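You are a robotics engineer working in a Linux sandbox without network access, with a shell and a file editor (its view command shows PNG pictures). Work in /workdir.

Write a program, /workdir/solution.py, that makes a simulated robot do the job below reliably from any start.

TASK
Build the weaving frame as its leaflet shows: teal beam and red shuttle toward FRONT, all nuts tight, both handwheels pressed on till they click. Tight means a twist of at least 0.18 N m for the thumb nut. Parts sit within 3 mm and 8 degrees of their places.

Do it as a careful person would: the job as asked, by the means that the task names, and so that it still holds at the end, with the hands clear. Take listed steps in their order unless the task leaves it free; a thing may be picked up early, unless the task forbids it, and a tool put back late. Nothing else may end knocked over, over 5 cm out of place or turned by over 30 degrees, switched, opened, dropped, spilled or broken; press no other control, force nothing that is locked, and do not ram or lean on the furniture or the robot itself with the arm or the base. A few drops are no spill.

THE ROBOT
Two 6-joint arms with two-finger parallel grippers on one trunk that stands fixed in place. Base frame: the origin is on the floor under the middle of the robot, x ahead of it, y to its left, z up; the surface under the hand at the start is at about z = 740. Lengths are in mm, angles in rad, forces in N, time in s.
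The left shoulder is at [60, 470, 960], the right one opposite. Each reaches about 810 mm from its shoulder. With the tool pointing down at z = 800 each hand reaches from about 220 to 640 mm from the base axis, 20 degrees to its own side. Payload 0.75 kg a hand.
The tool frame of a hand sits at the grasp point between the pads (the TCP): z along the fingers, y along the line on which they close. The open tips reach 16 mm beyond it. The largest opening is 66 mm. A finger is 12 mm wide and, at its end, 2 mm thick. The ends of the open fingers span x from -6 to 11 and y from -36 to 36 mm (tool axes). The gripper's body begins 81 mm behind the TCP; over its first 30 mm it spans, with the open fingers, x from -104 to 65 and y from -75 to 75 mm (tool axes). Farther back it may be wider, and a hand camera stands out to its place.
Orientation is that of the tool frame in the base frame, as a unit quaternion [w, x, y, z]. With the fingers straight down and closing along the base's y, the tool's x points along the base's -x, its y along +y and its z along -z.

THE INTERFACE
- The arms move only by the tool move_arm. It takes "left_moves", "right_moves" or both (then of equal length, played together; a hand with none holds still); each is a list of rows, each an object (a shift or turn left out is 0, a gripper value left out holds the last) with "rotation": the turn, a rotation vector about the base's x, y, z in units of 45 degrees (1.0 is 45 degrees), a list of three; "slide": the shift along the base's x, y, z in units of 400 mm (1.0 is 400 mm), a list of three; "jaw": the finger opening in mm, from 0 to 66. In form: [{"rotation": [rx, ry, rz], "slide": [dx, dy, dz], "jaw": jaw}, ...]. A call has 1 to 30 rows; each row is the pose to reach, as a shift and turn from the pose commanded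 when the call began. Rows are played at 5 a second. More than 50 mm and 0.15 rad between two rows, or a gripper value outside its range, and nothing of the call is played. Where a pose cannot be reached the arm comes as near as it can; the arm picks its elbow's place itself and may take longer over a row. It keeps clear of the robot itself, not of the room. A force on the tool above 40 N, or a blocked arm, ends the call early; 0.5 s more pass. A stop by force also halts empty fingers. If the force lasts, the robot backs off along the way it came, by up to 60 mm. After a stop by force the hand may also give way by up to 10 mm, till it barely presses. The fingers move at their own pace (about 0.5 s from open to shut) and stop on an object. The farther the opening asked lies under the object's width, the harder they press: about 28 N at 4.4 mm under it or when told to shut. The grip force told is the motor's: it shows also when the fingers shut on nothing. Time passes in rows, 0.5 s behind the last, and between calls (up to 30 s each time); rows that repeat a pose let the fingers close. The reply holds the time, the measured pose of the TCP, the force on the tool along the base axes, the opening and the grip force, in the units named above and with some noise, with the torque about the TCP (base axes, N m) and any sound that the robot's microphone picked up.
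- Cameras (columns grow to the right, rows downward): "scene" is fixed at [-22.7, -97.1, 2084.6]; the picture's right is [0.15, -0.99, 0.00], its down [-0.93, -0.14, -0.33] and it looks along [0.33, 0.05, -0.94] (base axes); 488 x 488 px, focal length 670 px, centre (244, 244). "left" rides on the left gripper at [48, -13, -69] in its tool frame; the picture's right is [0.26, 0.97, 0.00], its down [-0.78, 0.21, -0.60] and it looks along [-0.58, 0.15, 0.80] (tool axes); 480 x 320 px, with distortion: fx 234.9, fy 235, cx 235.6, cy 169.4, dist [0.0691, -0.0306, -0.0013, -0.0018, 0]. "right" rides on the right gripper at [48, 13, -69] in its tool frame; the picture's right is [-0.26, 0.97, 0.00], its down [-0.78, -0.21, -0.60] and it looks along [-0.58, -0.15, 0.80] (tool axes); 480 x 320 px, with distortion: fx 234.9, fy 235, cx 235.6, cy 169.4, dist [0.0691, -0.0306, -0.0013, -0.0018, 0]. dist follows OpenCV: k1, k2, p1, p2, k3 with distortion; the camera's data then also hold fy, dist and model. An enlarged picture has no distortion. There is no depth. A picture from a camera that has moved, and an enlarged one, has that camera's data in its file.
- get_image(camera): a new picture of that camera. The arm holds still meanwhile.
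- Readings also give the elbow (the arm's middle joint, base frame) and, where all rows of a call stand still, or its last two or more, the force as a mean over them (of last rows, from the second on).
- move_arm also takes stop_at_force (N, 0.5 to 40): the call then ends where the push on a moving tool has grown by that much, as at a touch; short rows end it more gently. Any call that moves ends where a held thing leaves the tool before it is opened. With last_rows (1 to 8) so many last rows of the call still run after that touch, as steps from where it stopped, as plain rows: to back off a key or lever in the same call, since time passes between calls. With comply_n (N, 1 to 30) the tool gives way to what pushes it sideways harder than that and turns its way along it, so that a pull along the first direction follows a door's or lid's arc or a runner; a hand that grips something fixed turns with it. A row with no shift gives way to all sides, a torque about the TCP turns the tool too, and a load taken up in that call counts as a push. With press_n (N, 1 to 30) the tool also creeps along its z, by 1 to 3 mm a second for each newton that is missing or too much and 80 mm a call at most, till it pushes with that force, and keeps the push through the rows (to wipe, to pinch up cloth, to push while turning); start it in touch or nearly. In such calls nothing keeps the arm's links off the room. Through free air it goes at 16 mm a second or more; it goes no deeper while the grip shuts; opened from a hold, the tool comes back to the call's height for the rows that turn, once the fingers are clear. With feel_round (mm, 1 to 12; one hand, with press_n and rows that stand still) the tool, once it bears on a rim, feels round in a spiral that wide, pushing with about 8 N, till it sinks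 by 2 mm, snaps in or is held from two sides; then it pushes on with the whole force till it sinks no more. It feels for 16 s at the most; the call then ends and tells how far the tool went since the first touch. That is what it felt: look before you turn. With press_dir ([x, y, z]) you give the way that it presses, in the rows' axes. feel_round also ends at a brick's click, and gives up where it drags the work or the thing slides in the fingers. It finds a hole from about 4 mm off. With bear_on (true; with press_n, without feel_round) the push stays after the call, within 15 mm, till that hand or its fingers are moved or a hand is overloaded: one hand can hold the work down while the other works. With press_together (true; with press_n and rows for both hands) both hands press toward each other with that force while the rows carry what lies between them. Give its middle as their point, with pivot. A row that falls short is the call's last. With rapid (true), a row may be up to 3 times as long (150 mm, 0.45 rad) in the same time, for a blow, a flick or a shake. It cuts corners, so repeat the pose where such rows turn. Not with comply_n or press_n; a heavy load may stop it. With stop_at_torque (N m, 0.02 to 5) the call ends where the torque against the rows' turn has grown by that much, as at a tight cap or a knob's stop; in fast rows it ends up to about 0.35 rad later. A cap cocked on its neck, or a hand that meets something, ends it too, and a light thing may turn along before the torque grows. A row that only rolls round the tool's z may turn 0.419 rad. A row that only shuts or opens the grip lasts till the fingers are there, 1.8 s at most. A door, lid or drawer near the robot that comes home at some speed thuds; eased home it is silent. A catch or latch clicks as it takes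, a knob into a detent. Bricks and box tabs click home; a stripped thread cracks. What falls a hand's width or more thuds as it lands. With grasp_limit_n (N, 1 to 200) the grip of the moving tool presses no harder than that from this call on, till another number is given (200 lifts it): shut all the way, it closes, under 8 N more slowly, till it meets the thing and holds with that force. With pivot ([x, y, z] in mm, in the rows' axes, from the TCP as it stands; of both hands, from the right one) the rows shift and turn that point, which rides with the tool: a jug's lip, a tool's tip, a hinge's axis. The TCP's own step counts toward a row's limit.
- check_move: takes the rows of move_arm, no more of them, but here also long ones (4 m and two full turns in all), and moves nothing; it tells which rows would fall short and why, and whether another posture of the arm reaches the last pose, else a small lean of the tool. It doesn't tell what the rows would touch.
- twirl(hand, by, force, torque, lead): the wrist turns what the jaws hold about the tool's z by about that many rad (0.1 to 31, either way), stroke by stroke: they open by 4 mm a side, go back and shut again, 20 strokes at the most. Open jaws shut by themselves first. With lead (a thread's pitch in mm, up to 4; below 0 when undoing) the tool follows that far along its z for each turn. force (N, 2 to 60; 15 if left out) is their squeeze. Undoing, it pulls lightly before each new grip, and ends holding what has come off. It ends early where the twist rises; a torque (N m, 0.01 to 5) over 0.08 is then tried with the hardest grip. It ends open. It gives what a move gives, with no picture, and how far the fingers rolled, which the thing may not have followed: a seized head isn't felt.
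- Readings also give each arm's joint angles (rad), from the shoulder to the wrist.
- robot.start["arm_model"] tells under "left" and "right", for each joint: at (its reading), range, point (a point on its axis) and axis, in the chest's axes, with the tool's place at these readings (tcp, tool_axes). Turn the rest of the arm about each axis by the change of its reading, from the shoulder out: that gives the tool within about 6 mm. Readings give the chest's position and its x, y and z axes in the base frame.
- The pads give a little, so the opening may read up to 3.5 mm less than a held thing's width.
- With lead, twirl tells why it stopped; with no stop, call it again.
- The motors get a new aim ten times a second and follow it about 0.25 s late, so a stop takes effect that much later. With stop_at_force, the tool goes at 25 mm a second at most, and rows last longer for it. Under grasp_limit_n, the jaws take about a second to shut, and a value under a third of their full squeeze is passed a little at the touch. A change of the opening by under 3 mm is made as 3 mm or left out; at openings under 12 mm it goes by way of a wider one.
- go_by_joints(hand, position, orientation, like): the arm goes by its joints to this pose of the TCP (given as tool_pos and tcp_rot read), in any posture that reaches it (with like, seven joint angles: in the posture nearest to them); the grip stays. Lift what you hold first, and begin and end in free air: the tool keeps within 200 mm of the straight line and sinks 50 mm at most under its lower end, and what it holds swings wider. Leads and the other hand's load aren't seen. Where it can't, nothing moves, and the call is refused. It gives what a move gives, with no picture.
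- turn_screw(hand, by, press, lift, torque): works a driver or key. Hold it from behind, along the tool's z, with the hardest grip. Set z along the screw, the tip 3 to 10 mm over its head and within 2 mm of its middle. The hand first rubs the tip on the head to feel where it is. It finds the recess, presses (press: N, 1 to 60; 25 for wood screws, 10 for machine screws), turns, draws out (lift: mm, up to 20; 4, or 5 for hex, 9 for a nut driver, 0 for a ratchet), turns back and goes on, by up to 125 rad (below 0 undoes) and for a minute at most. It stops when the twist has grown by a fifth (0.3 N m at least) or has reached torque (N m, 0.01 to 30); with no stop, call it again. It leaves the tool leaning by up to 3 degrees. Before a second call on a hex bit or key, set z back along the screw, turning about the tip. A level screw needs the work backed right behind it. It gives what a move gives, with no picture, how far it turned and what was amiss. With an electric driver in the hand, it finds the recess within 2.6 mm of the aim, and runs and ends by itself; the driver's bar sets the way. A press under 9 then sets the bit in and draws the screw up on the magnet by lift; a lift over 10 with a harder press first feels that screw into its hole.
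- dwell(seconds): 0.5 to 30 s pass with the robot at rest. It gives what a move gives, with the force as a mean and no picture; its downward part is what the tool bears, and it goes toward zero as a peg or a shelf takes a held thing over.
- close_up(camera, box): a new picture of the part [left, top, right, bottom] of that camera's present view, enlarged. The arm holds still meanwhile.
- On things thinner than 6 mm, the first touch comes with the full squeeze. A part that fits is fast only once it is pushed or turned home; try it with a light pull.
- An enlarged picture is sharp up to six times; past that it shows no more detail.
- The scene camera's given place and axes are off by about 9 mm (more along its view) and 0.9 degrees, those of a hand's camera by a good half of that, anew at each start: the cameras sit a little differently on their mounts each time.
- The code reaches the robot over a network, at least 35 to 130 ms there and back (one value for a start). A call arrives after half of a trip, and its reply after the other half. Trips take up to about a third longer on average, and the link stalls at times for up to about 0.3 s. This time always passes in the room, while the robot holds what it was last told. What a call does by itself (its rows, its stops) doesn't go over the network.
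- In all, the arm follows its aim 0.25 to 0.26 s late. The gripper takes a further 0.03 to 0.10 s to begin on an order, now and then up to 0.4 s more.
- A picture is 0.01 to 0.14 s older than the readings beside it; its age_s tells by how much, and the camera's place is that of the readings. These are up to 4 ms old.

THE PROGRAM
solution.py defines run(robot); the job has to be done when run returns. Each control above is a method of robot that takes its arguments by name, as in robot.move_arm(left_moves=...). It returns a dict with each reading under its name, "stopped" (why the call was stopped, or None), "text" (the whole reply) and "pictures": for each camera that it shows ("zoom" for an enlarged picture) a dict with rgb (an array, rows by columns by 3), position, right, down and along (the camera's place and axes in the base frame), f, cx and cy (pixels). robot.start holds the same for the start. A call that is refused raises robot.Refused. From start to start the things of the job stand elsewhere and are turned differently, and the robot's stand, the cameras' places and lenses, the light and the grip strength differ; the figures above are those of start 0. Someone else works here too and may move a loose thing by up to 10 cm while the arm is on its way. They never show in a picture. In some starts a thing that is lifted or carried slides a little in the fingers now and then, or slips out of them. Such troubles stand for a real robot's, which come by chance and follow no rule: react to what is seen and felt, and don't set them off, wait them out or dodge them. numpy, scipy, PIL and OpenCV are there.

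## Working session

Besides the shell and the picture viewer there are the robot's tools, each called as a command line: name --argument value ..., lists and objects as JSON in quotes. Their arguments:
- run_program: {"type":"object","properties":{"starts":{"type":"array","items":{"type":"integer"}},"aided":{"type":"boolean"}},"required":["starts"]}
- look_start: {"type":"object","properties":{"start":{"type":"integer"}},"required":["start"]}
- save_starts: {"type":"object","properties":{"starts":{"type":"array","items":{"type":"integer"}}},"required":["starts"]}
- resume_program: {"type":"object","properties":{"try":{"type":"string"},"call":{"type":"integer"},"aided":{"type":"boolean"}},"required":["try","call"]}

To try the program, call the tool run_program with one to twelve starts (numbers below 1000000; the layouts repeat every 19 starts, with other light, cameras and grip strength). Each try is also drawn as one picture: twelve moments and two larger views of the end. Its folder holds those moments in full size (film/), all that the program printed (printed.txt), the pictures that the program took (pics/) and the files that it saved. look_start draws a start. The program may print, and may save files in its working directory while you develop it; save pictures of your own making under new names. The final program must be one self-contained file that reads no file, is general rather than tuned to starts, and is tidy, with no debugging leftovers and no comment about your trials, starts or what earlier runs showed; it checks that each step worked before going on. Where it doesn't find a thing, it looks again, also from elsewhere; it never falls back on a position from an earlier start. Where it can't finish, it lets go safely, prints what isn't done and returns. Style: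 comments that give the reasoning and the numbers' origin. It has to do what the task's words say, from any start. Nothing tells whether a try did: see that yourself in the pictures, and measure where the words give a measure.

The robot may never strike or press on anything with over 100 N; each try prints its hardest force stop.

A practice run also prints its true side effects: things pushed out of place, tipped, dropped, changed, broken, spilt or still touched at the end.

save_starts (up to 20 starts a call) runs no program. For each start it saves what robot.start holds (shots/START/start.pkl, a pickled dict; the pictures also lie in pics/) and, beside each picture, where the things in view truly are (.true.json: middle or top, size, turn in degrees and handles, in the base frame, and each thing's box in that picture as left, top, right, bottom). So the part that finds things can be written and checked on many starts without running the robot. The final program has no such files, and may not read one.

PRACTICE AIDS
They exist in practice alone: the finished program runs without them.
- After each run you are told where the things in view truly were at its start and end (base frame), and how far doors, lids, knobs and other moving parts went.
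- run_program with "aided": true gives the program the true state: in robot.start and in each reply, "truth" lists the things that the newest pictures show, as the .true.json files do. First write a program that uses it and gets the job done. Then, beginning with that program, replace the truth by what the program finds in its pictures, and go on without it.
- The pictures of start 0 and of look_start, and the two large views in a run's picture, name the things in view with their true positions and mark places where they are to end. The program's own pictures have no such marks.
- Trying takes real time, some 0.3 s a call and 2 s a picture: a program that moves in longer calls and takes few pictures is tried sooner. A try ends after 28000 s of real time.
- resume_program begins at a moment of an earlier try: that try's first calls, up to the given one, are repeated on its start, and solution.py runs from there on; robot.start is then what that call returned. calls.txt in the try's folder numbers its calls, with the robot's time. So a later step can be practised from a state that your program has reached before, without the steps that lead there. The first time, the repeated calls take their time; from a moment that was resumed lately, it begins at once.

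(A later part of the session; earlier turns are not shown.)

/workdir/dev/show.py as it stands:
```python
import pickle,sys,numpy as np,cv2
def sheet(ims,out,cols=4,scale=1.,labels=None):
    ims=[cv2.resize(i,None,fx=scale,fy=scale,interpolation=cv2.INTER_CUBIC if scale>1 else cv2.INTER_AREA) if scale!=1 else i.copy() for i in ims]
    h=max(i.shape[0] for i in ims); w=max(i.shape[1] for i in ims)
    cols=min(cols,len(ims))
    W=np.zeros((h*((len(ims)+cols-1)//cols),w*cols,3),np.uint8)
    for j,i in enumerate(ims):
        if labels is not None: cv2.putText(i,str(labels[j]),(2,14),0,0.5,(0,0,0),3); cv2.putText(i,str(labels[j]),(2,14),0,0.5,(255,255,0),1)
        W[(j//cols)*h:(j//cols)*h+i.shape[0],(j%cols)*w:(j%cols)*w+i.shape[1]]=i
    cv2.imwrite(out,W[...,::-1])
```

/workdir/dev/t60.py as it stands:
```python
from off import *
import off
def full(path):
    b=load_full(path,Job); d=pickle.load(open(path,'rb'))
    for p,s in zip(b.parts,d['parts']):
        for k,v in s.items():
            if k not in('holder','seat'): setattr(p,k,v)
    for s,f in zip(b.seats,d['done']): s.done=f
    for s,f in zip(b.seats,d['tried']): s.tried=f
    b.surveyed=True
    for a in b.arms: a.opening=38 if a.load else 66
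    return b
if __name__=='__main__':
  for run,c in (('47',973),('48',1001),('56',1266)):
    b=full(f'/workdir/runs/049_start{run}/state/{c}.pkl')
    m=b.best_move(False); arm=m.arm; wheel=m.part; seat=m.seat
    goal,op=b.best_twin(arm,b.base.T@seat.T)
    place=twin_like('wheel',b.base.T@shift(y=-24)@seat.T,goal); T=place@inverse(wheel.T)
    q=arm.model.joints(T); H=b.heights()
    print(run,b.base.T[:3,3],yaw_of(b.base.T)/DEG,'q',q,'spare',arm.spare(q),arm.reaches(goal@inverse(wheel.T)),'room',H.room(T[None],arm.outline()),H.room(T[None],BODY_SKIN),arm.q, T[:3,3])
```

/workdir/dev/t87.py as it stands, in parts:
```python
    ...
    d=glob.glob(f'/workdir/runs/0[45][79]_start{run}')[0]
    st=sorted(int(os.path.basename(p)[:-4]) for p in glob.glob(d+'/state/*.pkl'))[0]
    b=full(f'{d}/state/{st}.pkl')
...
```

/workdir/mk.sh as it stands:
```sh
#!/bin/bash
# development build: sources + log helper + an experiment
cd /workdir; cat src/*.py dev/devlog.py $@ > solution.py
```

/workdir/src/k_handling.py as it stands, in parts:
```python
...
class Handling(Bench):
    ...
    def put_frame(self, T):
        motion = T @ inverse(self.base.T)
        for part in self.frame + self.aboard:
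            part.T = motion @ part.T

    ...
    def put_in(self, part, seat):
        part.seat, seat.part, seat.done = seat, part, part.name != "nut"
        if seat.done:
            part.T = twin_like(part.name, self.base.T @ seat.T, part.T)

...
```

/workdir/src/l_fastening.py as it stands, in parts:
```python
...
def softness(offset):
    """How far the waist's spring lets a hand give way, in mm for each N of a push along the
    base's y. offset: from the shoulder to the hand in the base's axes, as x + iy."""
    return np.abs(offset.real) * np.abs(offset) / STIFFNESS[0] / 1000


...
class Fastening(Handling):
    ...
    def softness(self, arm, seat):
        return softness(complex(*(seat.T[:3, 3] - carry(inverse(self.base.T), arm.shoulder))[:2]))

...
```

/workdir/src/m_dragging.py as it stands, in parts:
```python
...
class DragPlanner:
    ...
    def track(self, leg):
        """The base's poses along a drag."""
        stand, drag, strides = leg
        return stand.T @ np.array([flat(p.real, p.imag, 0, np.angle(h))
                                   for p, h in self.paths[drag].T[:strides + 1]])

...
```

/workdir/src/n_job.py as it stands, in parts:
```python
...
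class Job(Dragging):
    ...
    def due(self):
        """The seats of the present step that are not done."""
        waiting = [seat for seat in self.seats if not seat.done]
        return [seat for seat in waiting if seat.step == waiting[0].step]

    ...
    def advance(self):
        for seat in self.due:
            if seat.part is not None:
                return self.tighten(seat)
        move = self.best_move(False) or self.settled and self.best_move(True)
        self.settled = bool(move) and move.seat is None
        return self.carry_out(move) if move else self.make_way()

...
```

```bash
cd /workdir/dev; ls t*.py | tail -8; grep -l "carry_out" t*.py; cat off.py | head -40; cat t92.py | head -30
```

```text
t87.py
t88.py
t89.py
t9.py
t90.py
t91.py
t92.py
t93.py
from core import *
class FakeRobot:
    start={}
def load_bench(path,cls=None,dxy=(0,0)):
    d=pickle.load(open(path,'rb')); cls=cls or Bench
    r=FakeRobot(); r.start={'pictures':{'scene':None}}
    for n in ('left','right'):
        r.start.update({n+'_joint angles':list(np.insert(REST,2,0)),n+'_tcp_rot':[0,0,1,0],n+'_tool_pos':[0,0,0],n+'_width':66,n+'_ft_force':[0,0,0],n+'_wrist_torque':[0,0,0]})
    b=cls(r)
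    for a,s in zip(b.arms,d['arms']):
        a.model.__dict__.update(s['model']); a.model.first_stand=shift(-dxy[0],-dxy[1])@a.model.first_stand; a.q=REST.copy(); a.aim=a.q.copy()
    for p,s in zip(b.parts,d['parts']): p.T=s['T']
    return b
STATES={0:'021_start0/state/44',7:'021_start7/state/44',13:'021_start13/state/44',8:'012_start8/state/44',1:'023_start20/state/44',2:'023_start21/state/44',3:'023_start22/state/44',4:'023_start23/state/46',5:'023_start24/state/44',6:'023_start25/state/44',9:'023_start28/state/44',10:'023_start29/state/46'}
def layout(k,cls=None):
    fake={15:(5,(0,50)),18:(13,(-100,0)),12:(2,(0,50)),17:(10,(-50,0)),16:(3,(-50,50))}
    k,d=fake.get(k,(k,(0,0)))
    return load_bench(f'/workdir/runs/{STATES[k]}.pkl',cls,d)
def load_full(path,cls):
    b=load_bench(path,cls); d=pickle.load(open(path,'rb'))
    for a,s in zip(b.arms,d['arms']): a.q=s['q']; a.bias=s['bias']
    for p,s in zip(b.parts,d['parts']):
        if s['holder']: p.holder=[a for a in b.arms if a.name==s['holder']][0]; p.holder.load=p
        if s['seat'] is not None: p.seat=b.seats[s['seat']]; p.seat.part=p
    return b
from t60 import *
for d in sorted(glob.glob('/workdir/runs/057*')+glob.glob('/workdir/runs/060*')):
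    L=open(d+'/log.txt').read().splitlines(); out=[]; ck=None
    for k,l in enumerate(L):
        m=re.search(r'#(\d+) look (\w+)',l)
        if m: n,side=int(m.group(1)),m.group(2)
        m=re.search(r'CHECKPOINT (\d+)',l)
        if m: ck=m.group(1)
        if 'shoved 12' in l:
            top=[x for x in L[k:k+9] if 'shoved' in x and 'shoved 1 ' not in x]; F=max(int(x.split('shoved')[1].split()[0]) for x in top)
            blocked=any('was blocked' in x for x in L[k:k+6])
            b=full(f'{d}/state/{ck}.pkl'); arm=b.arms[side=='right']; v=load_view(f'{d}/views/{n:03d}.pkl')
            tool=v.riders[0][1]; arm.q=arm.model.joints(tool); arm.bias=pose()
            base=[t for t in v.things if t.name=='base'][0]; way=base.T[:3,1]
            at=(inverse(tool)@v.riders[1][1])[:3,3]
            lead=arm.leads(at,F*way); g=size_of(gap(arm.tool,arm.model.tool(arm.q+lead)))
            out.append(f"{F}N{'!' if blocked else ''} {g[0]:.0f}mm {g[1]:.1f}d j{np.abs(lead).argmax()}={np.abs(lead).max():.3f}")
    print(d[-11:],' | '.join(out))
```

```bash
cd /workdir; ./mk.sh; cd dev; cat > t94.py <<'EOF'
# kinematic dry run of the wheel step from the first wheel checkpoint of each run
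from t60 import *
import time
def dry(b,until='wheel',limit=14):
    out=[]
    def drag(arm,grasp,opening,track): b.put_frame(track[-1]); out.append('D')
    def carry_out(move):
        p=move.part
        if p.holder: p.holder.load=None; p.holder=None
        if move.seat is None: p.T=move.goal; out.append('P'+p.name[0])
        else:
            out.append(f'{move.arm.name[0]}{p.name[:2]}'+(f'({b.softness(move.arm,move.seat):.1f})' if p.name=='wheel' else ''))
            p.T=b.base.T@move.seat.T; b.put_in(p,move.seat); move.seat.done=True
    b.drag=drag; b.carry_out=carry_out
    for k in range(limit):
        if not b.due or (until and b.due[0].name!=until): break
        try: b.advance()
        except Trouble as e: out.append('!'+str(e)); break
    return ' '.join(out)
if __name__=='__main__':
  for d in sys.argv[1:]:
    d='/workdir/runs/'+d
    for c in sorted(int(os.path.basename(f)[:-4]) for f in glob.glob(d+'/state/*.pkl')):
        s=pickle.load(open(f'{d}/state/{c}.pkl','rb'))
        if sum(s['done'])==12: break
    else: continue
    res=[]
    for soft in (4.3,99):
        b=full(f'{d}/state/{c}.pkl'); b.softest=soft; t=time.time()
        res.append(dry(b)+f' [{time.time()-t:.0f}s]')
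    print(d[-11:],c,' || '.join(res),flush=True)
EOF
head -12 core.py; (python t94.py 060_start7{6,7,8,9} 060_start8{0,1} > /tmp/a.txt 2>&1 &  python t94.py 060_start8{3,4,5,6,7} 057_start7{3,4,5} > /tmp/b.txt 2>&1; wait); cat /tmp/a.txt /tmp/b.txt
```

```text
import sys,os,pickle,time,json,glob
sys.path.insert(0,'/workdir/dev')
for f in sorted(glob.glob('/workdir/src/*.py')): exec(compile(open(f).read(),f,'exec'))
np.set_printoptions(suppress=True,linewidth=200)
def log(*a,view=None): print(*[round(float(x),2) if isinstance(x,(float,np.floating)) else np.round(x,2) if isinstance(x,np.ndarray) else x for x in a])
from show import sheet
campose=camera_pose; VERBOSE=False
def load_view(path):
    d=pickle.load(open(path,'rb')); d['rgb']=cv2.imdecode(d['rgb'],1) if d['rgb'].ndim<3 else d['rgb']; v=View(dict(rgb=d['rgb'],f=d['f'],cx=d['centre'][0]+.5,cy=d['centre'][1]+.5),d['T'],d['tint'])
    v.riders=[(Thing(n,fingers_shape(w) if n=='fingers' else BODY if n=='body' else SHAPES[n],T),T) for n,T,w in d['riders']]; v.things=[Thing(n,SHAPES[n],T) for n,T in d.get('things',[])]; return v
def overlay(view,things,sc=2,only=None,gain=1):
    im=cv2.resize(np.clip(view.rgb*gain,0,255).astype(np.uint8),None,fx=sc,fy=sc,interpolation=cv2.INTER_CUBIC)
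060_start76 929 rwh(2.2) rwh(3.7) [0s] || rwh(2.2) rwh(3.7) [0s]
060_start77 969 rwh(4.1) rwh(2.5) [0s] || rwh(4.1) rwh(2.5) [0s]
060_start78 875 rwh(1.9) rwh(1.0) [0s] || rwh(1.9) rwh(1.0) [0s]
PLAN [(-42, 68, 125)] [] 9.41
PLAN [(-42, 68, 125)] [] 9.41
060_start79 947 rwh(2.5) D Pw lwh(3.2) [22s] || rwh(2.5) D Pw lwh(3.2) [24s]
060_start80 983 rwh(1.8) rwh(0.8) [1s] || rwh(1.8) rwh(0.8) [1s]
PLAN [(-88, 15, -76)] [] 11.52
PLAN [(-88, 15, -76)] [] 11.52
060_start81 970 rwh(2.6) D rwh(3.4) [3s] || rwh(2.6) D rwh(3.4) [3s]
PLAN [(-11, 21, -80), (-53, 3, -53)] [] 13.89
PLAN [(-11, 21, -80), (-53, 3, -53)] [] 13.89
060_start83 899 D rwh(2.4) rwh(3.8) [5s] || D rwh(2.4) rwh(3.8) [5s]
060_start84 821 rwh(1.0) rwh(0.2) [0s] || rwh(1.0) rwh(0.2) [0s]
PLAN [(-65, 20, -77)] [] 14.91
PLAN [(-47, 25, -66)] [] 11.66
PLAN [(-65, 20, -77)] [] 14.91
PLAN [(-47, 25, -66)] [] 11.66
060_start85 871 D rwh(2.3) D rwh(3.0) [11s] || D rwh(2.3) D rwh(3.0) [15s]
060_start86 974 rwh(0.9) rwh(1.9) [0s] || rwh(0.9) rwh(1.9) [0s]
PLAN [(-102, 90, 98), (-79, 67, 112)] [] 8.15
PLAN [(-77, 64, 112)] [] 10.2
PLAN [(-79, 1, 64)] [] 10.38
060_start87 866 rwh(3.5) D D Pw Pw Pw lwh(2.9) [51s] || rwh(3.5) D rwh(4.8) [4s]
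057_start73 1050 rwh(2.5) rwh(1.4) [0s] || rwh(2.5) rwh(1.4) [0s]
057_start74 1031 rwh(2.5) rwh(1.4) [1s] || rwh(2.5) rwh(1.4) [1s]
057_start75 855 rwh(1.5) rwh(2.8) [0s] || rwh(1.5) rwh(2.8) [0s]
```

run_program --starts '[88,89,90,91,92,93,94,95,96,97,98,99]'

```text
start 88: the program ran to its end; ended at 1792 s after 1196 calls; force stops 0; side effects: none; picture: runs/062_start88/film.png
truly, at the start (base frame, mm): frame base middle [465.0, 20.0, 790.0], turned -90.0 degrees; frame side middle [470.0, 175.0, 771.0], turned -91.0 degrees; frame side middle [470.0, 237.0, 771.0], turned -89.0 degrees; teal cloth beam middle [457.0, -232.0, 771.0], turned 0.0 degrees; cream warp beam middle [523.0, -232.0, 771.0], turned 0.0 degrees; bearing cap middle [361.0, 351.0, 759.0], turned 171.0 degrees; bearing cap middle [494.0, 406.0, 750.0], turned -82.0 degrees; bearing cap middle [473.0, 320.0, 756.0], turned -104.0 degrees; bearing cap middle [581.0, 352.0, 760.0], turned 156.0 degrees; heddle middle [578.0, -225.0, 796.0], turned -90.0 degrees; shed stick middle [402.0, -225.0, 773.0], turned -90.0 degrees; red stick shuttle middle [355.0, -225.0, 773.0], turned -90.0 degrees; handwheel middle [296.0, -130.0, 772.0], turned -161.0 degrees; handwheel middle [296.0, -200.0, 772.0], turned -161.0 degrees; thumb nut middle [306.0, 309.0, 757.0], turned -116.0 degrees; thumb nut middle [305.0, 228.0, 757.0], turned -90.0 degrees
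truly, at the end (base frame, mm): frame base middle [361.0, 1.0, 790.0], turned -96.0 degrees; frame side middle [367.0, 71.0, 787.0], turned 84.0 degrees; frame side middle [355.0, -68.0, 787.0], turned -95.0 degrees; teal cloth beam middle [294.0, 2.0, 796.0], turned -4.0 degrees; cream warp beam middle [426.0, -11.0, 796.0], turned -3.0 degrees; bearing cap middle [447.0, 63.0, 813.0], turned -95.0 degrees; bearing cap middle [434.0, -75.0, 813.0], turned -96.0 degrees; bearing cap middle [275.0, -60.0, 813.0], turned 85.0 degrees; bearing cap middle [288.0, 79.0, 813.0], turned 85.0 degrees; heddle middle [361.0, 1.0, 816.0], turned -95.0 degrees; shed stick middle [391.0, -2.0, 806.0], turned 85.0 degrees; red stick shuttle middle [331.0, 5.0, 806.0], turned -95.0 degrees; handwheel middle [419.0, -95.0, 796.0], turned 175.0 degrees; handwheel middle [287.0, -81.0, 796.0], turned -5.0 degrees; thumb nut middle [260.0, -59.0, 830.0], turned 23.0 degrees; thumb nut middle [462.0, 62.0, 830.0], turned 109.0 degrees
The weaving frame is built.

start 89: the program ran to its end; ended at 2119 s after 1385 calls; force stops 0; side effects: none; picture: runs/062_start89/film.png
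truly, at the start (base frame, mm): frame base middle [515.0, -130.0, 790.0], turned -90.0 degrees; frame side middle [498.0, 12.0, 771.0], turned -96.0 degrees; frame side middle [520.0, 87.0, 771.0], turned -89.0 degrees; teal cloth beam middle [507.0, -382.0, 771.0], turned 0.0 degrees; cream warp beam middle [573.0, -382.0, 771.0], turned 0.0 degrees; bearing cap middle [452.0, 246.0, 747.0], turned 81.0 degrees; bearing cap middle [466.0, 163.0, 759.0], turned 109.0 degrees; bearing cap middle [385.0, 186.0, 756.0], turned -120.0 degrees; bearing cap middle [639.0, 186.0, 758.0], turned -64.0 degrees; heddle middle [628.0, -375.0, 796.0], turned -90.0 degrees; shed stick middle [452.0, -375.0, 773.0], turned -90.0 degrees; red stick shuttle middle [405.0, -375.0, 773.0], turned -90.0 degrees; handwheel middle [346.0, -280.0, 772.0], turned -161.0 degrees; handwheel middle [346.0, -350.0, 772.0], turned -161.0 degrees; thumb nut middle [355.0, 140.0, 757.0], turned -90.0 degrees; thumb nut middle [355.0, 78.0, 757.0], turned -90.0 degrees
truly, at the end (base frame, mm): frame base middle [391.0, -14.0, 790.0], turned -174.0 degrees; frame side middle [460.0, -7.0, 787.0], turned -174.0 degrees; frame side middle [322.0, -22.0, 787.0], turned -174.0 degrees; teal cloth beam middle [378.0, 51.0, 796.0], turned -83.0 degrees; cream warp beam middle [392.0, -80.0, 796.0], turned -83.0 degrees; bearing cap middle [330.0, -101.0, 813.0], turned -175.0 degrees; bearing cap middle [452.0, 73.0, 813.0], turned 5.0 degrees; bearing cap middle [314.0, 58.0, 813.0], turned 6.0 degrees; bearing cap middle [469.0, -86.0, 813.0], turned -174.0 degrees; heddle middle [391.0, -14.0, 816.0], turned -174.0 degrees; shed stick middle [394.0, -44.0, 806.0], turned 6.0 degrees; red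 stick shuttle middle [388.0, 15.0, 806.0], turned 6.0 degrees; handwheel middle [309.0, -89.0, 796.0], turned -84.0 degrees; handwheel middle [295.0, 42.0, 796.0], turned -84.0 degrees; thumb nut middle [331.0, -116.0, 830.0], turned -124.0 degrees; thumb nut middle [471.0, -102.0, 830.0], turned -97.0 degrees
The weaving frame is built.

start 90: the program ran to its end; ended at 1758 s after 1174 calls; force stops 0; side effects: none; picture: runs/062_start90/film.png
truly, at the start (base frame, mm): frame base middle [465.0, 20.0, 790.0], turned -90.0 degrees; frame side middle [470.0, 175.0, 771.0], turned -91.0 degrees; frame side middle [470.0, 237.0, 771.0], turned -89.0 degrees; teal cloth beam middle [457.0, -232.0, 771.0], turned 0.0 degrees; cream warp beam middle [523.0, -232.0, 771.0], turned 0.0 degrees; bearing cap middle [417.0, 401.0, 747.0], turned 90.0 degrees; bearing cap middle [543.0, 399.0, 747.0], turned -109.0 degrees; bearing cap middle [345.0, 380.0, 752.0], turned -159.0 degrees; bearing cap middle [610.0, 310.0, 751.0], turned 170.0 degrees; heddle middle [578.0, -225.0, 796.0], turned -90.0 degrees; shed stick middle [402.0, -225.0, 773.0], turned -90.0 degrees; red stick shuttle middle [355.0, -225.0, 773.0], turned -90.0 degrees; handwheel middle [296.0, -130.0, 772.0], turned -161.0 degrees; handwheel middle [296.0, -200.0, 772.0], turned -161.0 degrees; thumb nut middle [305.0, 290.0, 757.0], turned -90.0 degrees; thumb nut middle [305.0, 228.0, 757.0], turned -90.0 degrees
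truly, at the end (base frame, mm): frame base middle [356.0, 23.0, 790.0], turned -100.0 degrees; frame side middle [368.0, 92.0, 787.0], turned -100.0 degrees; frame side middle [344.0, -46.0, 787.0], turned -100.0 degrees; teal cloth beam middle [290.0, 29.0, 796.0], turned 6.0 degrees; cream warp beam middle [420.0, 4.0, 796.0], turned -10.0 degrees; bearing cap middle [446.0, 76.0, 813.0], turned -98.0 degrees; bearing cap middle [423.0, -60.0, 813.0], turned -100.0 degrees; bearing cap middle [289.0, 105.0, 813.0], turned 81.0 degrees; bearing cap middle [266.0, -31.0, 813.0], turned 82.0 degrees; heddle middle [356.0, 23.0, 816.0], turned -100.0 degrees; shed stick middle [386.0, 17.0, 806.0], turned 80.0 degrees; red stick shuttle middle [327.0, 27.0, 806.0], turned 80.0 degrees; handwheel middle [277.0, -54.0, 796.0], turned 170.0 degrees; handwheel middle [406.0, -79.0, 796.0], turned -9.0 degrees; thumb nut middle [462.0, 75.0, 830.0], turned 71.0 degrees; thumb nut middle [275.0, 108.0, 830.0], turned 81.0 degrees
Trouble: a nut is not on its stud.
The weaving frame is built.

start 91: the program ran to its end; ended at 1734 s after 1132 calls; force stops 0; side effects: none; picture: runs/062_start91/film.png
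truly, at the start (base frame, mm): frame base middle [515.0, 70.0, 790.0], turned -90.0 degrees; frame side middle [520.0, 225.0, 771.0], turned -91.0 degrees; frame side middle [520.0, 287.0, 771.0], turned -89.0 degrees; teal cloth beam middle [507.0, -182.0, 771.0], turned 0.0 degrees; cream warp beam middle [573.0, -182.0, 771.0], turned 0.0 degrees; bearing cap middle [347.0, 399.0, 756.0], turned 120.0 degrees; bearing cap middle [498.0, 439.0, 751.0], turned -103.0 degrees; bearing cap middle [608.0, 454.0, 747.0], turned -87.0 degrees; bearing cap middle [611.0, 377.0, 760.0], turned 0.0 degrees; heddle middle [628.0, -175.0, 796.0], turned -90.0 degrees; shed stick middle [452.0, -175.0, 773.0], turned -90.0 degrees; red stick shuttle middle [405.0, -175.0, 773.0], turned -90.0 degrees; handwheel middle [346.0, -80.0, 772.0], turned -161.0 degrees; handwheel middle [346.0, -150.0, 772.0], turned -161.0 degrees; thumb nut middle [355.0, 340.0, 757.0], turned -90.0 degrees; thumb nut middle [355.0, 278.0, 757.0], turned -90.0 degrees
truly, at the end (base frame, mm): frame base middle [462.0, 70.0, 790.0], turned -128.0 degrees; frame side middle [504.0, 124.0, 787.0], turned 52.0 degrees; frame side middle [417.0, 14.0, 787.0], turned 52.0 degrees; teal cloth beam middle [405.0, 106.0, 796.0], turned -38.0 degrees; cream warp beam middle [509.0, 23.0, 796.0], turned 142.0 degrees; bearing cap middle [567.0, 74.0, 813.0], turned -126.0 degrees; bearing cap middle [442.0, 174.0, 813.0], turned 51.0 degrees; bearing cap middle [480.0, -35.0, 813.0], turned -128.0 degrees; bearing cap middle [356.0, 65.0, 813.0], turned 52.0 degrees; heddle middle [461.0, 70.0, 816.0], turned -128.0 degrees; shed stick middle [484.0, 50.0, 806.0], turned 51.0 degrees; red stick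 shuttle middle [437.0, 87.0, 806.0], turned -128.0 degrees; handwheel middle [457.0, -42.0, 796.0], turned -38.0 degrees; handwheel middle [354.0, 41.0, 796.0], turned 142.0 degrees; thumb nut middle [580.0, 66.0, 830.0], turned 43.0 degrees; thumb nut middle [431.0, 184.0, 830.0], turned 102.0 degrees
Trouble: a nut is not on its stud.
The weaving frame is built.

start 92: the program ran to its end; ended at 2154 s after 1441 calls; force stops 0; side effects: none; picture: runs/062_start92/film.png
truly, at the start (base frame, mm): frame base middle [465.0, 20.0, 790.0], turned -90.0 degrees; frame side middle [470.0, 175.0, 771.0], turned -91.0 degrees; frame side middle [470.0, 237.0, 771.0], turned -89.0 degrees; teal cloth beam middle [457.0, -232.0, 771.0], turned 0.0 degrees; cream warp beam middle [523.0, -232.0, 771.0], turned 0.0 degrees; bearing cap middle [556.0, 391.0, 747.0], turned -89.0 degrees; bearing cap middle [399.0, 408.0, 750.0], turned 82.0 degrees; bearing cap middle [523.0, 313.0, 759.0], turned 97.0 degrees; bearing cap middle [607.0, 316.0, 754.0], turned -106.0 degrees; heddle middle [578.0, -225.0, 796.0], turned -90.0 degrees; shed stick middle [402.0, -225.0, 773.0], turned -90.0 degrees; red stick shuttle middle [355.0, -225.0, 773.0], turned -90.0 degrees; handwheel middle [296.0, -130.0, 772.0], turned -161.0 degrees; handwheel middle [296.0, -200.0, 772.0], turned -161.0 degrees; thumb nut middle [305.0, 290.0, 757.0], turned -90.0 degrees; thumb nut middle [305.0, 228.0, 757.0], turned -90.0 degrees
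truly, at the end (base frame, mm): frame base middle [357.0, 16.0, 790.0], turned -88.0 degrees; frame side middle [355.0, 85.0, 787.0], turned 92.0 degrees; frame side middle [360.0, -54.0, 787.0], turned -87.0 degrees; teal cloth beam middle [292.0, 5.0, 796.0], turned 3.0 degrees; cream warp beam middle [424.0, 12.0, 796.0], turned 3.0 degrees; bearing cap middle [280.0, -58.0, 813.0], turned 92.0 degrees; bearing cap middle [440.0, -51.0, 813.0], turned -88.0 degrees; bearing cap middle [275.0, 81.0, 813.0], turned 90.0 degrees; bearing cap middle [434.0, 88.0, 813.0], turned -88.0 degrees; heddle middle [357.0, 15.0, 816.0], turned -88.0 degrees; shed stick middle [387.0, 16.0, 806.0], turned -88.0 degrees; red stick shuttle middle [328.0, 14.0, 806.0], turned 92.0 degrees; handwheel middle [427.0, -71.0, 796.0], turned 2.0 degrees; handwheel middle [295.0, -78.0, 796.0], turned 2.0 degrees; thumb nut middle [265.0, -58.0, 830.0], turned 87.0 degrees; thumb nut middle [449.0, 90.0, 830.0], turned 172.0 degrees
Trouble: the heddle has turned too far in the fingers.
Trouble: the heddle does not sit in its place.
The weaving frame is built.

start 93: the program ran to its end; ended at 1740 s after 1136 calls; force stops 0; side effects: none; picture: runs/062_start93/film.png
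truly, at the start (base frame, mm): frame base middle [415.0, -80.0, 790.0], turned -90.0 degrees; frame side middle [420.0, 75.0, 771.0], turned -91.0 degrees; frame side middle [420.0, 137.0, 771.0], turned -89.0 degrees; teal cloth beam middle [407.0, -332.0, 771.0], turned 0.0 degrees; cream warp beam middle [473.0, -332.0, 771.0], turned 0.0 degrees; bearing cap middle [435.0, 208.0, 760.0], turned -144.0 degrees; bearing cap middle [351.0, 309.0, 750.0], turned 99.0 degrees; bearing cap middle [454.0, 290.0, 751.0], turned 155.0 degrees; bearing cap middle [573.0, 267.0, 749.0], turned 17.0 degrees; heddle middle [528.0, -325.0, 796.0], turned -90.0 degrees; shed stick middle [352.0, -325.0, 773.0], turned -90.0 degrees; red stick shuttle middle [305.0, -325.0, 773.0], turned -90.0 degrees; handwheel middle [246.0, -230.0, 772.0], turned -161.0 degrees; handwheel middle [246.0, -300.0, 772.0], turned -161.0 degrees; thumb nut middle [255.0, 190.0, 757.0], turned -90.0 degrees; thumb nut middle [255.0, 128.0, 757.0], turned -90.0 degrees
truly, at the end (base frame, mm): frame base middle [322.0, -33.0, 790.0], turned -81.0 degrees; frame side middle [311.0, 37.0, 787.0], turned -81.0 degrees; frame side middle [333.0, -101.0, 787.0], turned -81.0 degrees; teal cloth beam middle [258.0, -49.0, 796.0], turned 10.0 degrees; cream warp beam middle [388.0, -28.0, 796.0], turned 10.0 degrees; bearing cap middle [390.0, 49.0, 813.0], turned -81.0 degrees; bearing cap middle [412.0, -88.0, 813.0], turned -83.0 degrees; bearing cap middle [233.0, 24.0, 813.0], turned 99.0 degrees; bearing cap middle [254.0, -113.0, 813.0], turned 101.0 degrees; heddle middle [322.0, -32.0, 816.0], turned -81.0 degrees; shed stick middle [352.0, -28.0, 806.0], turned 99.0 degrees; red stick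 shuttle middle [293.0, -37.0, 806.0], turned -81.0 degrees; handwheel middle [401.0, -110.0, 796.0], turned -171.0 degrees; handwheel middle [270.0, -131.0, 796.0], turned 9.0 degrees; thumb nut middle [217.0, 22.0, 830.0], turned -88.0 degrees; thumb nut middle [405.0, 52.0, 830.0], turned 1.0 degrees
The weaving frame is built.

start 94: the program ran to its end; ended at 1693 s after 1106 calls; force stops 0; side effects: none; picture: runs/062_start94/film.png
truly, at the start (base frame, mm): frame base middle [415.0, -130.0, 790.0], turned -90.0 degrees; frame side middle [420.0, 25.0, 771.0], turned -91.0 degrees; frame side middle [420.0, 87.0, 771.0], turned -89.0 degrees; teal cloth beam middle [407.0, -382.0, 771.0], turned 0.0 degrees; cream warp beam middle [473.0, -382.0, 771.0], turned 0.0 degrees; bearing cap middle [343.0, 173.0, 760.0], turned -175.0 degrees; bearing cap middle [266.0, 244.0, 751.0], turned -142.0 degrees; bearing cap middle [385.0, 226.0, 754.0], turned 171.0 degrees; bearing cap middle [511.0, 177.0, 760.0], turned 0.0 degrees; heddle middle [528.0, -375.0, 796.0], turned -90.0 degrees; shed stick middle [352.0, -375.0, 773.0], turned -90.0 degrees; red stick shuttle middle [305.0, -375.0, 773.0], turned -90.0 degrees; handwheel middle [246.0, -280.0, 772.0], turned -161.0 degrees; handwheel middle [246.0, -350.0, 772.0], turned -161.0 degrees; thumb nut middle [271.0, 121.0, 757.0], turned -159.0 degrees; thumb nut middle [255.0, 78.0, 757.0], turned -90.0 degrees
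truly, at the end (base frame, mm): frame base middle [342.0, -100.0, 790.0], turned -121.0 degrees; frame side middle [307.0, -161.0, 787.0], turned -121.0 degrees; frame side middle [378.0, -41.0, 787.0], turned -121.0 degrees; teal cloth beam middle [283.0, -72.0, 796.0], turned -29.0 degrees; cream warp beam middle [395.0, -141.0, 796.0], turned 149.0 degrees; bearing cap middle [311.0, 2.0, 813.0], turned 62.0 degrees; bearing cap middle [238.0, -120.0, 813.0], turned 59.0 degrees; bearing cap middle [375.0, -202.0, 813.0], turned -121.0 degrees; bearing cap middle [447.0, -83.0, 813.0], turned -119.0 degrees; heddle middle [342.0, -101.0, 816.0], turned 59.0 degrees; shed stick middle [368.0, -117.0, 806.0], turned 59.0 degrees; red stick shuttle middle [317.0, -85.0, 806.0], turned -121.0 degrees; handwheel middle [353.0, -213.0, 796.0], turned 149.0 degrees; handwheel middle [240.0, -144.0, 796.0], turned 149.0 degrees; thumb nut middle [297.0, 8.0, 830.0], turned -83.0 degrees; thumb nut middle [460.0, -89.0, 830.0], turned 117.0 degrees
Trouble: a nut is not on its stud.
The weaving frame is built.

start 95: the program ran to its end; ended at 2018 s after 1335 calls; force stops 0; side effects: none; picture: runs/062_start95/film.png
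truly, at the start (base frame, mm): frame base middle [515.0, -30.0, 790.0], turned -90.0 degrees; frame side middle [520.0, 125.0, 771.0], turned -91.0 degrees; frame side middle [520.0, 187.0, 771.0], turned -89.0 degrees; teal cloth beam middle [507.0, -282.0, 771.0], turned 0.0 degrees; cream warp beam middle [573.0, -282.0, 771.0], turned 0.0 degrees; bearing cap middle [462.0, 250.0, 760.0], turned 6.0 degrees; bearing cap middle [563.0, 339.0, 754.0], turned 9.0 degrees; bearing cap middle [549.0, 87.0, 756.0], turned -85.0 degrees; bearing cap middle [611.0, 277.0, 760.0], turned 0.0 degrees; heddle middle [628.0, -275.0, 796.0], turned -90.0 degrees; shed stick middle [452.0, -275.0, 773.0], turned -90.0 degrees; red stick shuttle middle [405.0, -275.0, 773.0], turned -90.0 degrees; handwheel middle [346.0, -180.0, 772.0], turned -161.0 degrees; handwheel middle [346.0, -250.0, 772.0], turned -161.0 degrees; thumb nut middle [355.0, 240.0, 757.0], turned -90.0 degrees; thumb nut middle [355.0, 178.0, 757.0], turned -90.0 degrees
truly, at the end (base frame, mm): frame base middle [386.0, -10.0, 790.0], turned -171.0 degrees; frame side middle [456.0, 2.0, 787.0], turned -171.0 degrees; frame side middle [317.0, -21.0, 787.0], turned -171.0 degrees; teal cloth beam middle [371.0, 55.0, 796.0], turned -81.0 degrees; cream warp beam middle [391.0, -75.0, 796.0], turned 99.0 degrees; bearing cap middle [305.0, 58.0, 813.0], turned 9.0 degrees; bearing cap middle [467.0, -78.0, 813.0], turned -171.0 degrees; bearing cap middle [330.0, -100.0, 813.0], turned -172.0 degrees; bearing cap middle [443.0, 81.0, 813.0], turned 10.0 degrees; heddle middle [387.0, -10.0, 816.0], turned -171.0 degrees; shed stick middle [391.0, -39.0, 806.0], turned 9.0 degrees; red stick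 shuttle middle [381.0, 20.0, 806.0], turned 9.0 degrees; handwheel middle [288.0, 42.0, 796.0], turned -80.0 degrees; handwheel middle [308.0, -89.0, 796.0], turned -80.0 degrees; thumb nut middle [441.0, 95.0, 830.0], turned 118.0 degrees; thumb nut middle [302.0, 73.0, 830.0], turned 92.0 degrees
Trouble: the wheel does not show in the hand.
The weaving frame is built.

start 96: the program ran to its end; ended at 2144 s after 1320 calls; force stops 0; side effects: none; picture: runs/062_start96/film.png
truly, at the start (base frame, mm): frame base middle [534.0, -102.0, 790.0], turned 5.0 degrees; frame side middle [520.0, 75.0, 771.0], turned -91.0 degrees; frame side middle [520.0, 137.0, 771.0], turned -89.0 degrees; teal cloth beam middle [507.0, -332.0, 771.0], turned 0.0 degrees; cream warp beam middle [573.0, -332.0, 771.0], turned 0.0 degrees; bearing cap middle [380.0, 290.0, 754.0], turned 29.0 degrees; bearing cap middle [510.0, 196.0, 760.0], turned -24.0 degrees; bearing cap middle [585.0, 289.0, 751.0], turned 166.0 degrees; bearing cap middle [648.0, 196.0, 755.0], turned 75.0 degrees; heddle middle [628.0, -325.0, 796.0], turned -90.0 degrees; shed stick middle [452.0, -325.0, 773.0], turned -90.0 degrees; red stick shuttle middle [405.0, -325.0, 773.0], turned -90.0 degrees; handwheel middle [346.0, -230.0, 772.0], turned -161.0 degrees; handwheel middle [346.0, -300.0, 772.0], turned -161.0 degrees; thumb nut middle [355.0, 190.0, 757.0], turned -90.0 degrees; thumb nut middle [355.0, 128.0, 757.0], turned -90.0 degrees
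truly, at the end (base frame, mm): frame base middle [425.0, 42.0, 790.0], turned 30.0 degrees; frame side middle [364.0, 7.0, 787.0], turned -150.0 degrees; frame side middle [486.0, 77.0, 787.0], turned -150.0 degrees; teal cloth beam middle [463.0, -13.0, 796.0], turned 120.0 degrees; cream warp beam middle [397.0, 102.0, 796.0], turned 120.0 degrees; bearing cap middle [404.0, -62.0, 813.0], turned -150.0 degrees; bearing cap middle [446.0, 146.0, 813.0], turned 32.0 degrees; bearing cap middle [325.0, 76.0, 813.0], turned 30.0 degrees; bearing cap middle [524.0, 7.0, 813.0], turned -147.0 degrees; heddle middle [426.0, 43.0, 816.0], turned -150.0 degrees; shed stick middle [410.0, 68.0, 806.0], turned -150.0 degrees; red stick shuttle middle [441.0, 17.0, 806.0], turned 30.0 degrees; handwheel middle [535.0, 29.0, 796.0], turned 120.0 degrees; handwheel middle [469.0, 144.0, 796.0], turned -60.0 degrees; thumb nut middle [438.0, 159.0, 830.0], turned 174.0 degrees; thumb nut middle [317.0, 89.0, 830.0], turned -69.0 degrees
Trouble: no free way for the left arm.
Trouble: a nut is not on its stud.
Trouble: no free way for the left arm.
Trouble: no free way for the left arm.
Trouble: the wheel does not click on its stub.
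The weaving frame is built.

start 97: the program ran to its end; ended at 1871 s after 1228 calls; force stops 0; side effects: none; picture: runs/062_start97/film.png
truly, at the start (base frame, mm): frame base middle [465.0, -30.0, 790.0], turned -90.0 degrees; frame side middle [470.0, 125.0, 771.0], turned -91.0 degrees; frame side middle [470.0, 187.0, 771.0], turned -89.0 degrees; teal cloth beam middle [457.0, -282.0, 771.0], turned 0.0 degrees; cream warp beam middle [523.0, -282.0, 771.0], turned 0.0 degrees; bearing cap middle [361.0, 225.0, 756.0], turned -96.0 degrees; bearing cap middle [460.0, 250.0, 760.0], turned -23.0 degrees; bearing cap middle [321.0, 301.0, 756.0], turned 165.0 degrees; bearing cap middle [566.0, 316.0, 759.0], turned 114.0 degrees; heddle middle [578.0, -275.0, 796.0], turned -90.0 degrees; shed stick middle [402.0, -275.0, 773.0], turned -90.0 degrees; red stick shuttle middle [355.0, -275.0, 773.0], turned -90.0 degrees; handwheel middle [296.0, -180.0, 772.0], turned -161.0 degrees; handwheel middle [296.0, -250.0, 772.0], turned -161.0 degrees; thumb nut middle [305.0, 240.0, 757.0], turned -90.0 degrees; thumb nut middle [305.0, 178.0, 757.0], turned -90.0 degrees
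truly, at the end (base frame, mm): frame base middle [353.0, 7.0, 790.0], turned -90.0 degrees; frame side middle [352.0, 76.0, 787.0], turned -90.0 degrees; frame side middle [353.0, -63.0, 787.0], turned 90.0 degrees; teal cloth beam middle [287.0, 1.0, 796.0], turned 2.0 degrees; cream warp beam middle [418.0, 0.0, 796.0], turned 2.0 degrees; bearing cap middle [432.0, 76.0, 813.0], turned -89.0 degrees; bearing cap middle [273.0, -63.0, 813.0], turned 92.0 degrees; bearing cap middle [273.0, 76.0, 813.0], turned 90.0 degrees; bearing cap middle [433.0, -63.0, 813.0], turned -91.0 degrees; heddle middle [353.0, 6.0, 816.0], turned -90.0 degrees; shed stick middle [383.0, 6.0, 806.0], turned 90.0 degrees; red stick shuttle middle [323.0, 6.0, 806.0], turned -90.0 degrees; handwheel middle [287.0, -83.0, 796.0], turned 0.0 degrees; handwheel middle [419.0, -84.0, 796.0], turned 0.0 degrees; thumb nut middle [258.0, 76.0, 830.0], turned 117.0 degrees; thumb nut middle [448.0, 77.0, 830.0], turned -164.0 degrees
Trouble: the left hand's views of the mat do not agree.
Trouble: the left hand's views of the mat do not agree.
Trouble: the nut is not where it was.
Trouble: a nut is not on its stud.
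The weaving frame is built.

start 98: the program crashed; ended at 2939 s after 1752 calls; force stops 0; side effects: sl side0 is still touched; sl nut3 is still touched; picture: runs/062_start98/film.png
truly, at the start (base frame, mm): frame base middle [515.0, -30.0, 790.0], turned -90.0 degrees; frame side middle [520.0, 125.0, 771.0], turned -91.0 degrees; frame side middle [520.0, 187.0, 771.0], turned -89.0 degrees; teal cloth beam middle [507.0, -282.0, 771.0], turned 0.0 degrees; cream warp beam middle [573.0, -282.0, 771.0], turned 0.0 degrees; bearing cap middle [378.0, 342.0, 751.0], turned -151.0 degrees; bearing cap middle [544.0, 243.0, 760.0], turned 17.0 degrees; bearing cap middle [391.0, 282.0, 756.0], turned -104.0 degrees; bearing cap middle [651.0, 244.0, 752.0], turned 120.0 degrees; heddle middle [628.0, -275.0, 796.0], turned -90.0 degrees; shed stick middle [452.0, -275.0, 773.0], turned -90.0 degrees; red stick shuttle middle [405.0, -275.0, 773.0], turned -90.0 degrees; handwheel middle [346.0, -180.0, 772.0], turned -161.0 degrees; handwheel middle [346.0, -250.0, 772.0], turned -161.0 degrees; thumb nut middle [355.0, 240.0, 757.0], turned -90.0 degrees; thumb nut middle [354.0, 193.0, 757.0], turned -90.0 degrees
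truly, at the end (base frame, mm): frame base middle [401.0, 8.0, 789.0], turned 16.0 degrees; frame side middle [334.0, -11.0, 785.0], turned 16.0 degrees; frame side middle [468.0, 28.0, 788.0], turned -163.0 degrees; teal cloth beam middle [425.0, -53.0, 795.0], turned 20.0 degrees; cream warp beam middle [389.0, 73.0, 795.0], turned 20.0 degrees; bearing cap middle [445.0, 104.0, 813.0], turned 17.0 degrees; bearing cap middle [312.0, 66.0, 811.0], turned 18.0 degrees; bearing cap middle [356.0, -88.0, 811.0], turned -163.0 degrees; bearing cap middle [490.0, -49.0, 813.0], turned -163.0 degrees; heddle middle [707.0, -257.0, 796.0], turned -85.0 degrees; shed stick middle [528.0, -274.0, 773.0], turned -84.0 degrees; red stick shuttle middle [482.0, -278.0, 773.0], turned -84.0 degrees; handwheel middle [505.0, -30.0, 796.0], turned 104.0 degrees; handwheel middle [422.0, -259.0, 773.0], turned 6.0 degrees; thumb nut middle [494.0, -63.0, 831.0], turned -99.0 degrees; thumb nut middle [306.0, 79.0, 828.0], turned 130.0 degrees
Trouble: something unknown lies on the mat.
Trouble: something unknown lies on the mat.
Trouble: something unknown lies on the mat.
Trouble: something unknown lies on the mat.
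Trouble: something unknown lies on the mat.
Trouble: something unknown lies on the mat.
Trouble: something unknown lies on the mat.
Traceback (most recent call last):
  File "solution.py", line 3359, in run
    finished = job.build()
  File "solution.py", line 3325, in build
    self.advance()
    ~~~~~~~~~~~~^^
  File "solution.py", line 3228, in advance
    return self.carry_out(move) if move else self.make_way()
                                             ~~~~~~~~~~~~~^^
  File "solution.py", line 3209, in make_way
    return self.drag(*grips[0], tracks[0])
           ~~~~~~~~~^^^^^^^^^^^^^^^^^^^^^^
  File "solution.py", line 3091, in drag
    if arm.spare(arm.aim + change) < -0.02 or arm.jog(change, 2)["stopped"]:
                                              ~~~~~~~^^^^^^^^^^^
  File "solution.py", line 1467, in jog
    return self.play(np.linspace(self.aim, self.aim + change, rows + 1)[1:])
           ~~~~~~~~~^^^^^^^^^^^^^^^^^^^^^^^^^^^^^^^^^^^^^^^^^^^^^^^^^^^^^^^^
  File "solution.py", line 1395, in play
    reply = self.note(self.robot.move_arm(**rows, **options))
                      ~~~~~~~~~~~~~~~~~~~^^^^^^^^^^^^^^^^^^^
  File "solution.py", line 3380, in f
    if _tm.time()-_T0>_LOG.get('limit',7000): log('OUT OF TIME'); raise RuntimeError('dev time limit')
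                                                                  ^^^^^^^^^^^^^^^^^^^^^^^^^^^^^^^^^^^^
RuntimeError: dev time limit

start 99: the program ran to its end; ended at 1680 s after 1070 calls; force stops 0; side effects: none; picture: runs/062_start99/film.png
truly, at the start (base frame, mm): frame base middle [415.0, -80.0, 790.0], turned -90.0 degrees; frame side middle [500.0, 177.0, 771.0], turned -87.0 degrees; frame side middle [420.0, 137.0, 771.0], turned -89.0 degrees; teal cloth beam middle [407.0, -332.0, 771.0], turned 0.0 degrees; cream warp beam middle [473.0, -332.0, 771.0], turned 0.0 degrees; bearing cap middle [260.0, 315.0, 750.0], turned 141.0 degrees; bearing cap middle [351.0, 215.0, 756.0], turned -88.0 degrees; bearing cap middle [376.0, 276.0, 754.0], turned 174.0 degrees; bearing cap middle [542.0, 263.0, 757.0], turned 25.0 degrees; heddle middle [528.0, -325.0, 796.0], turned -90.0 degrees; shed stick middle [352.0, -325.0, 773.0], turned -90.0 degrees; red stick shuttle middle [305.0, -325.0, 773.0], turned -90.0 degrees; handwheel middle [246.0, -230.0, 772.0], turned -161.0 degrees; handwheel middle [246.0, -300.0, 772.0], turned -161.0 degrees; thumb nut middle [274.0, 201.0, 757.0], turned 126.0 degrees; thumb nut middle [255.0, 128.0, 757.0], turned -90.0 degrees
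truly, at the end (base frame, mm): frame base middle [321.0, -46.0, 790.0], turned -86.0 degrees; frame side middle [326.0, -117.0, 787.0], turned -86.0 degrees; frame side middle [316.0, 23.0, 787.0], turned 94.0 degrees; teal cloth beam middle [255.0, -57.0, 796.0], turned -176.0 degrees; cream warp beam middle [387.0, -47.0, 796.0], turned 5.0 degrees; bearing cap middle [406.0, -110.0, 813.0], turned -85.0 degrees; bearing cap middle [246.0, -122.0, 813.0], turned 94.0 degrees; bearing cap middle [396.0, 30.0, 813.0], turned -86.0 degrees; bearing cap middle [236.0, 17.0, 813.0], turned 94.0 degrees; heddle middle [321.0, -47.0, 816.0], turned -86.0 degrees; shed stick middle [350.0, -45.0, 806.0], turned -86.0 degrees; red stick shuttle middle [291.0, -50.0, 806.0], turned 94.0 degrees; handwheel middle [393.0, -130.0, 796.0], turned -176.0 degrees; handwheel middle [262.0, -140.0, 796.0], turned -176.0 degrees; thumb nut middle [411.0, 31.0, 830.0], turned 77.0 degrees; thumb nut middle [221.0, 16.0, 830.0], turned -91.0 degrees
Trouble: a nut is not on its stud.
The weaving frame is built.
```

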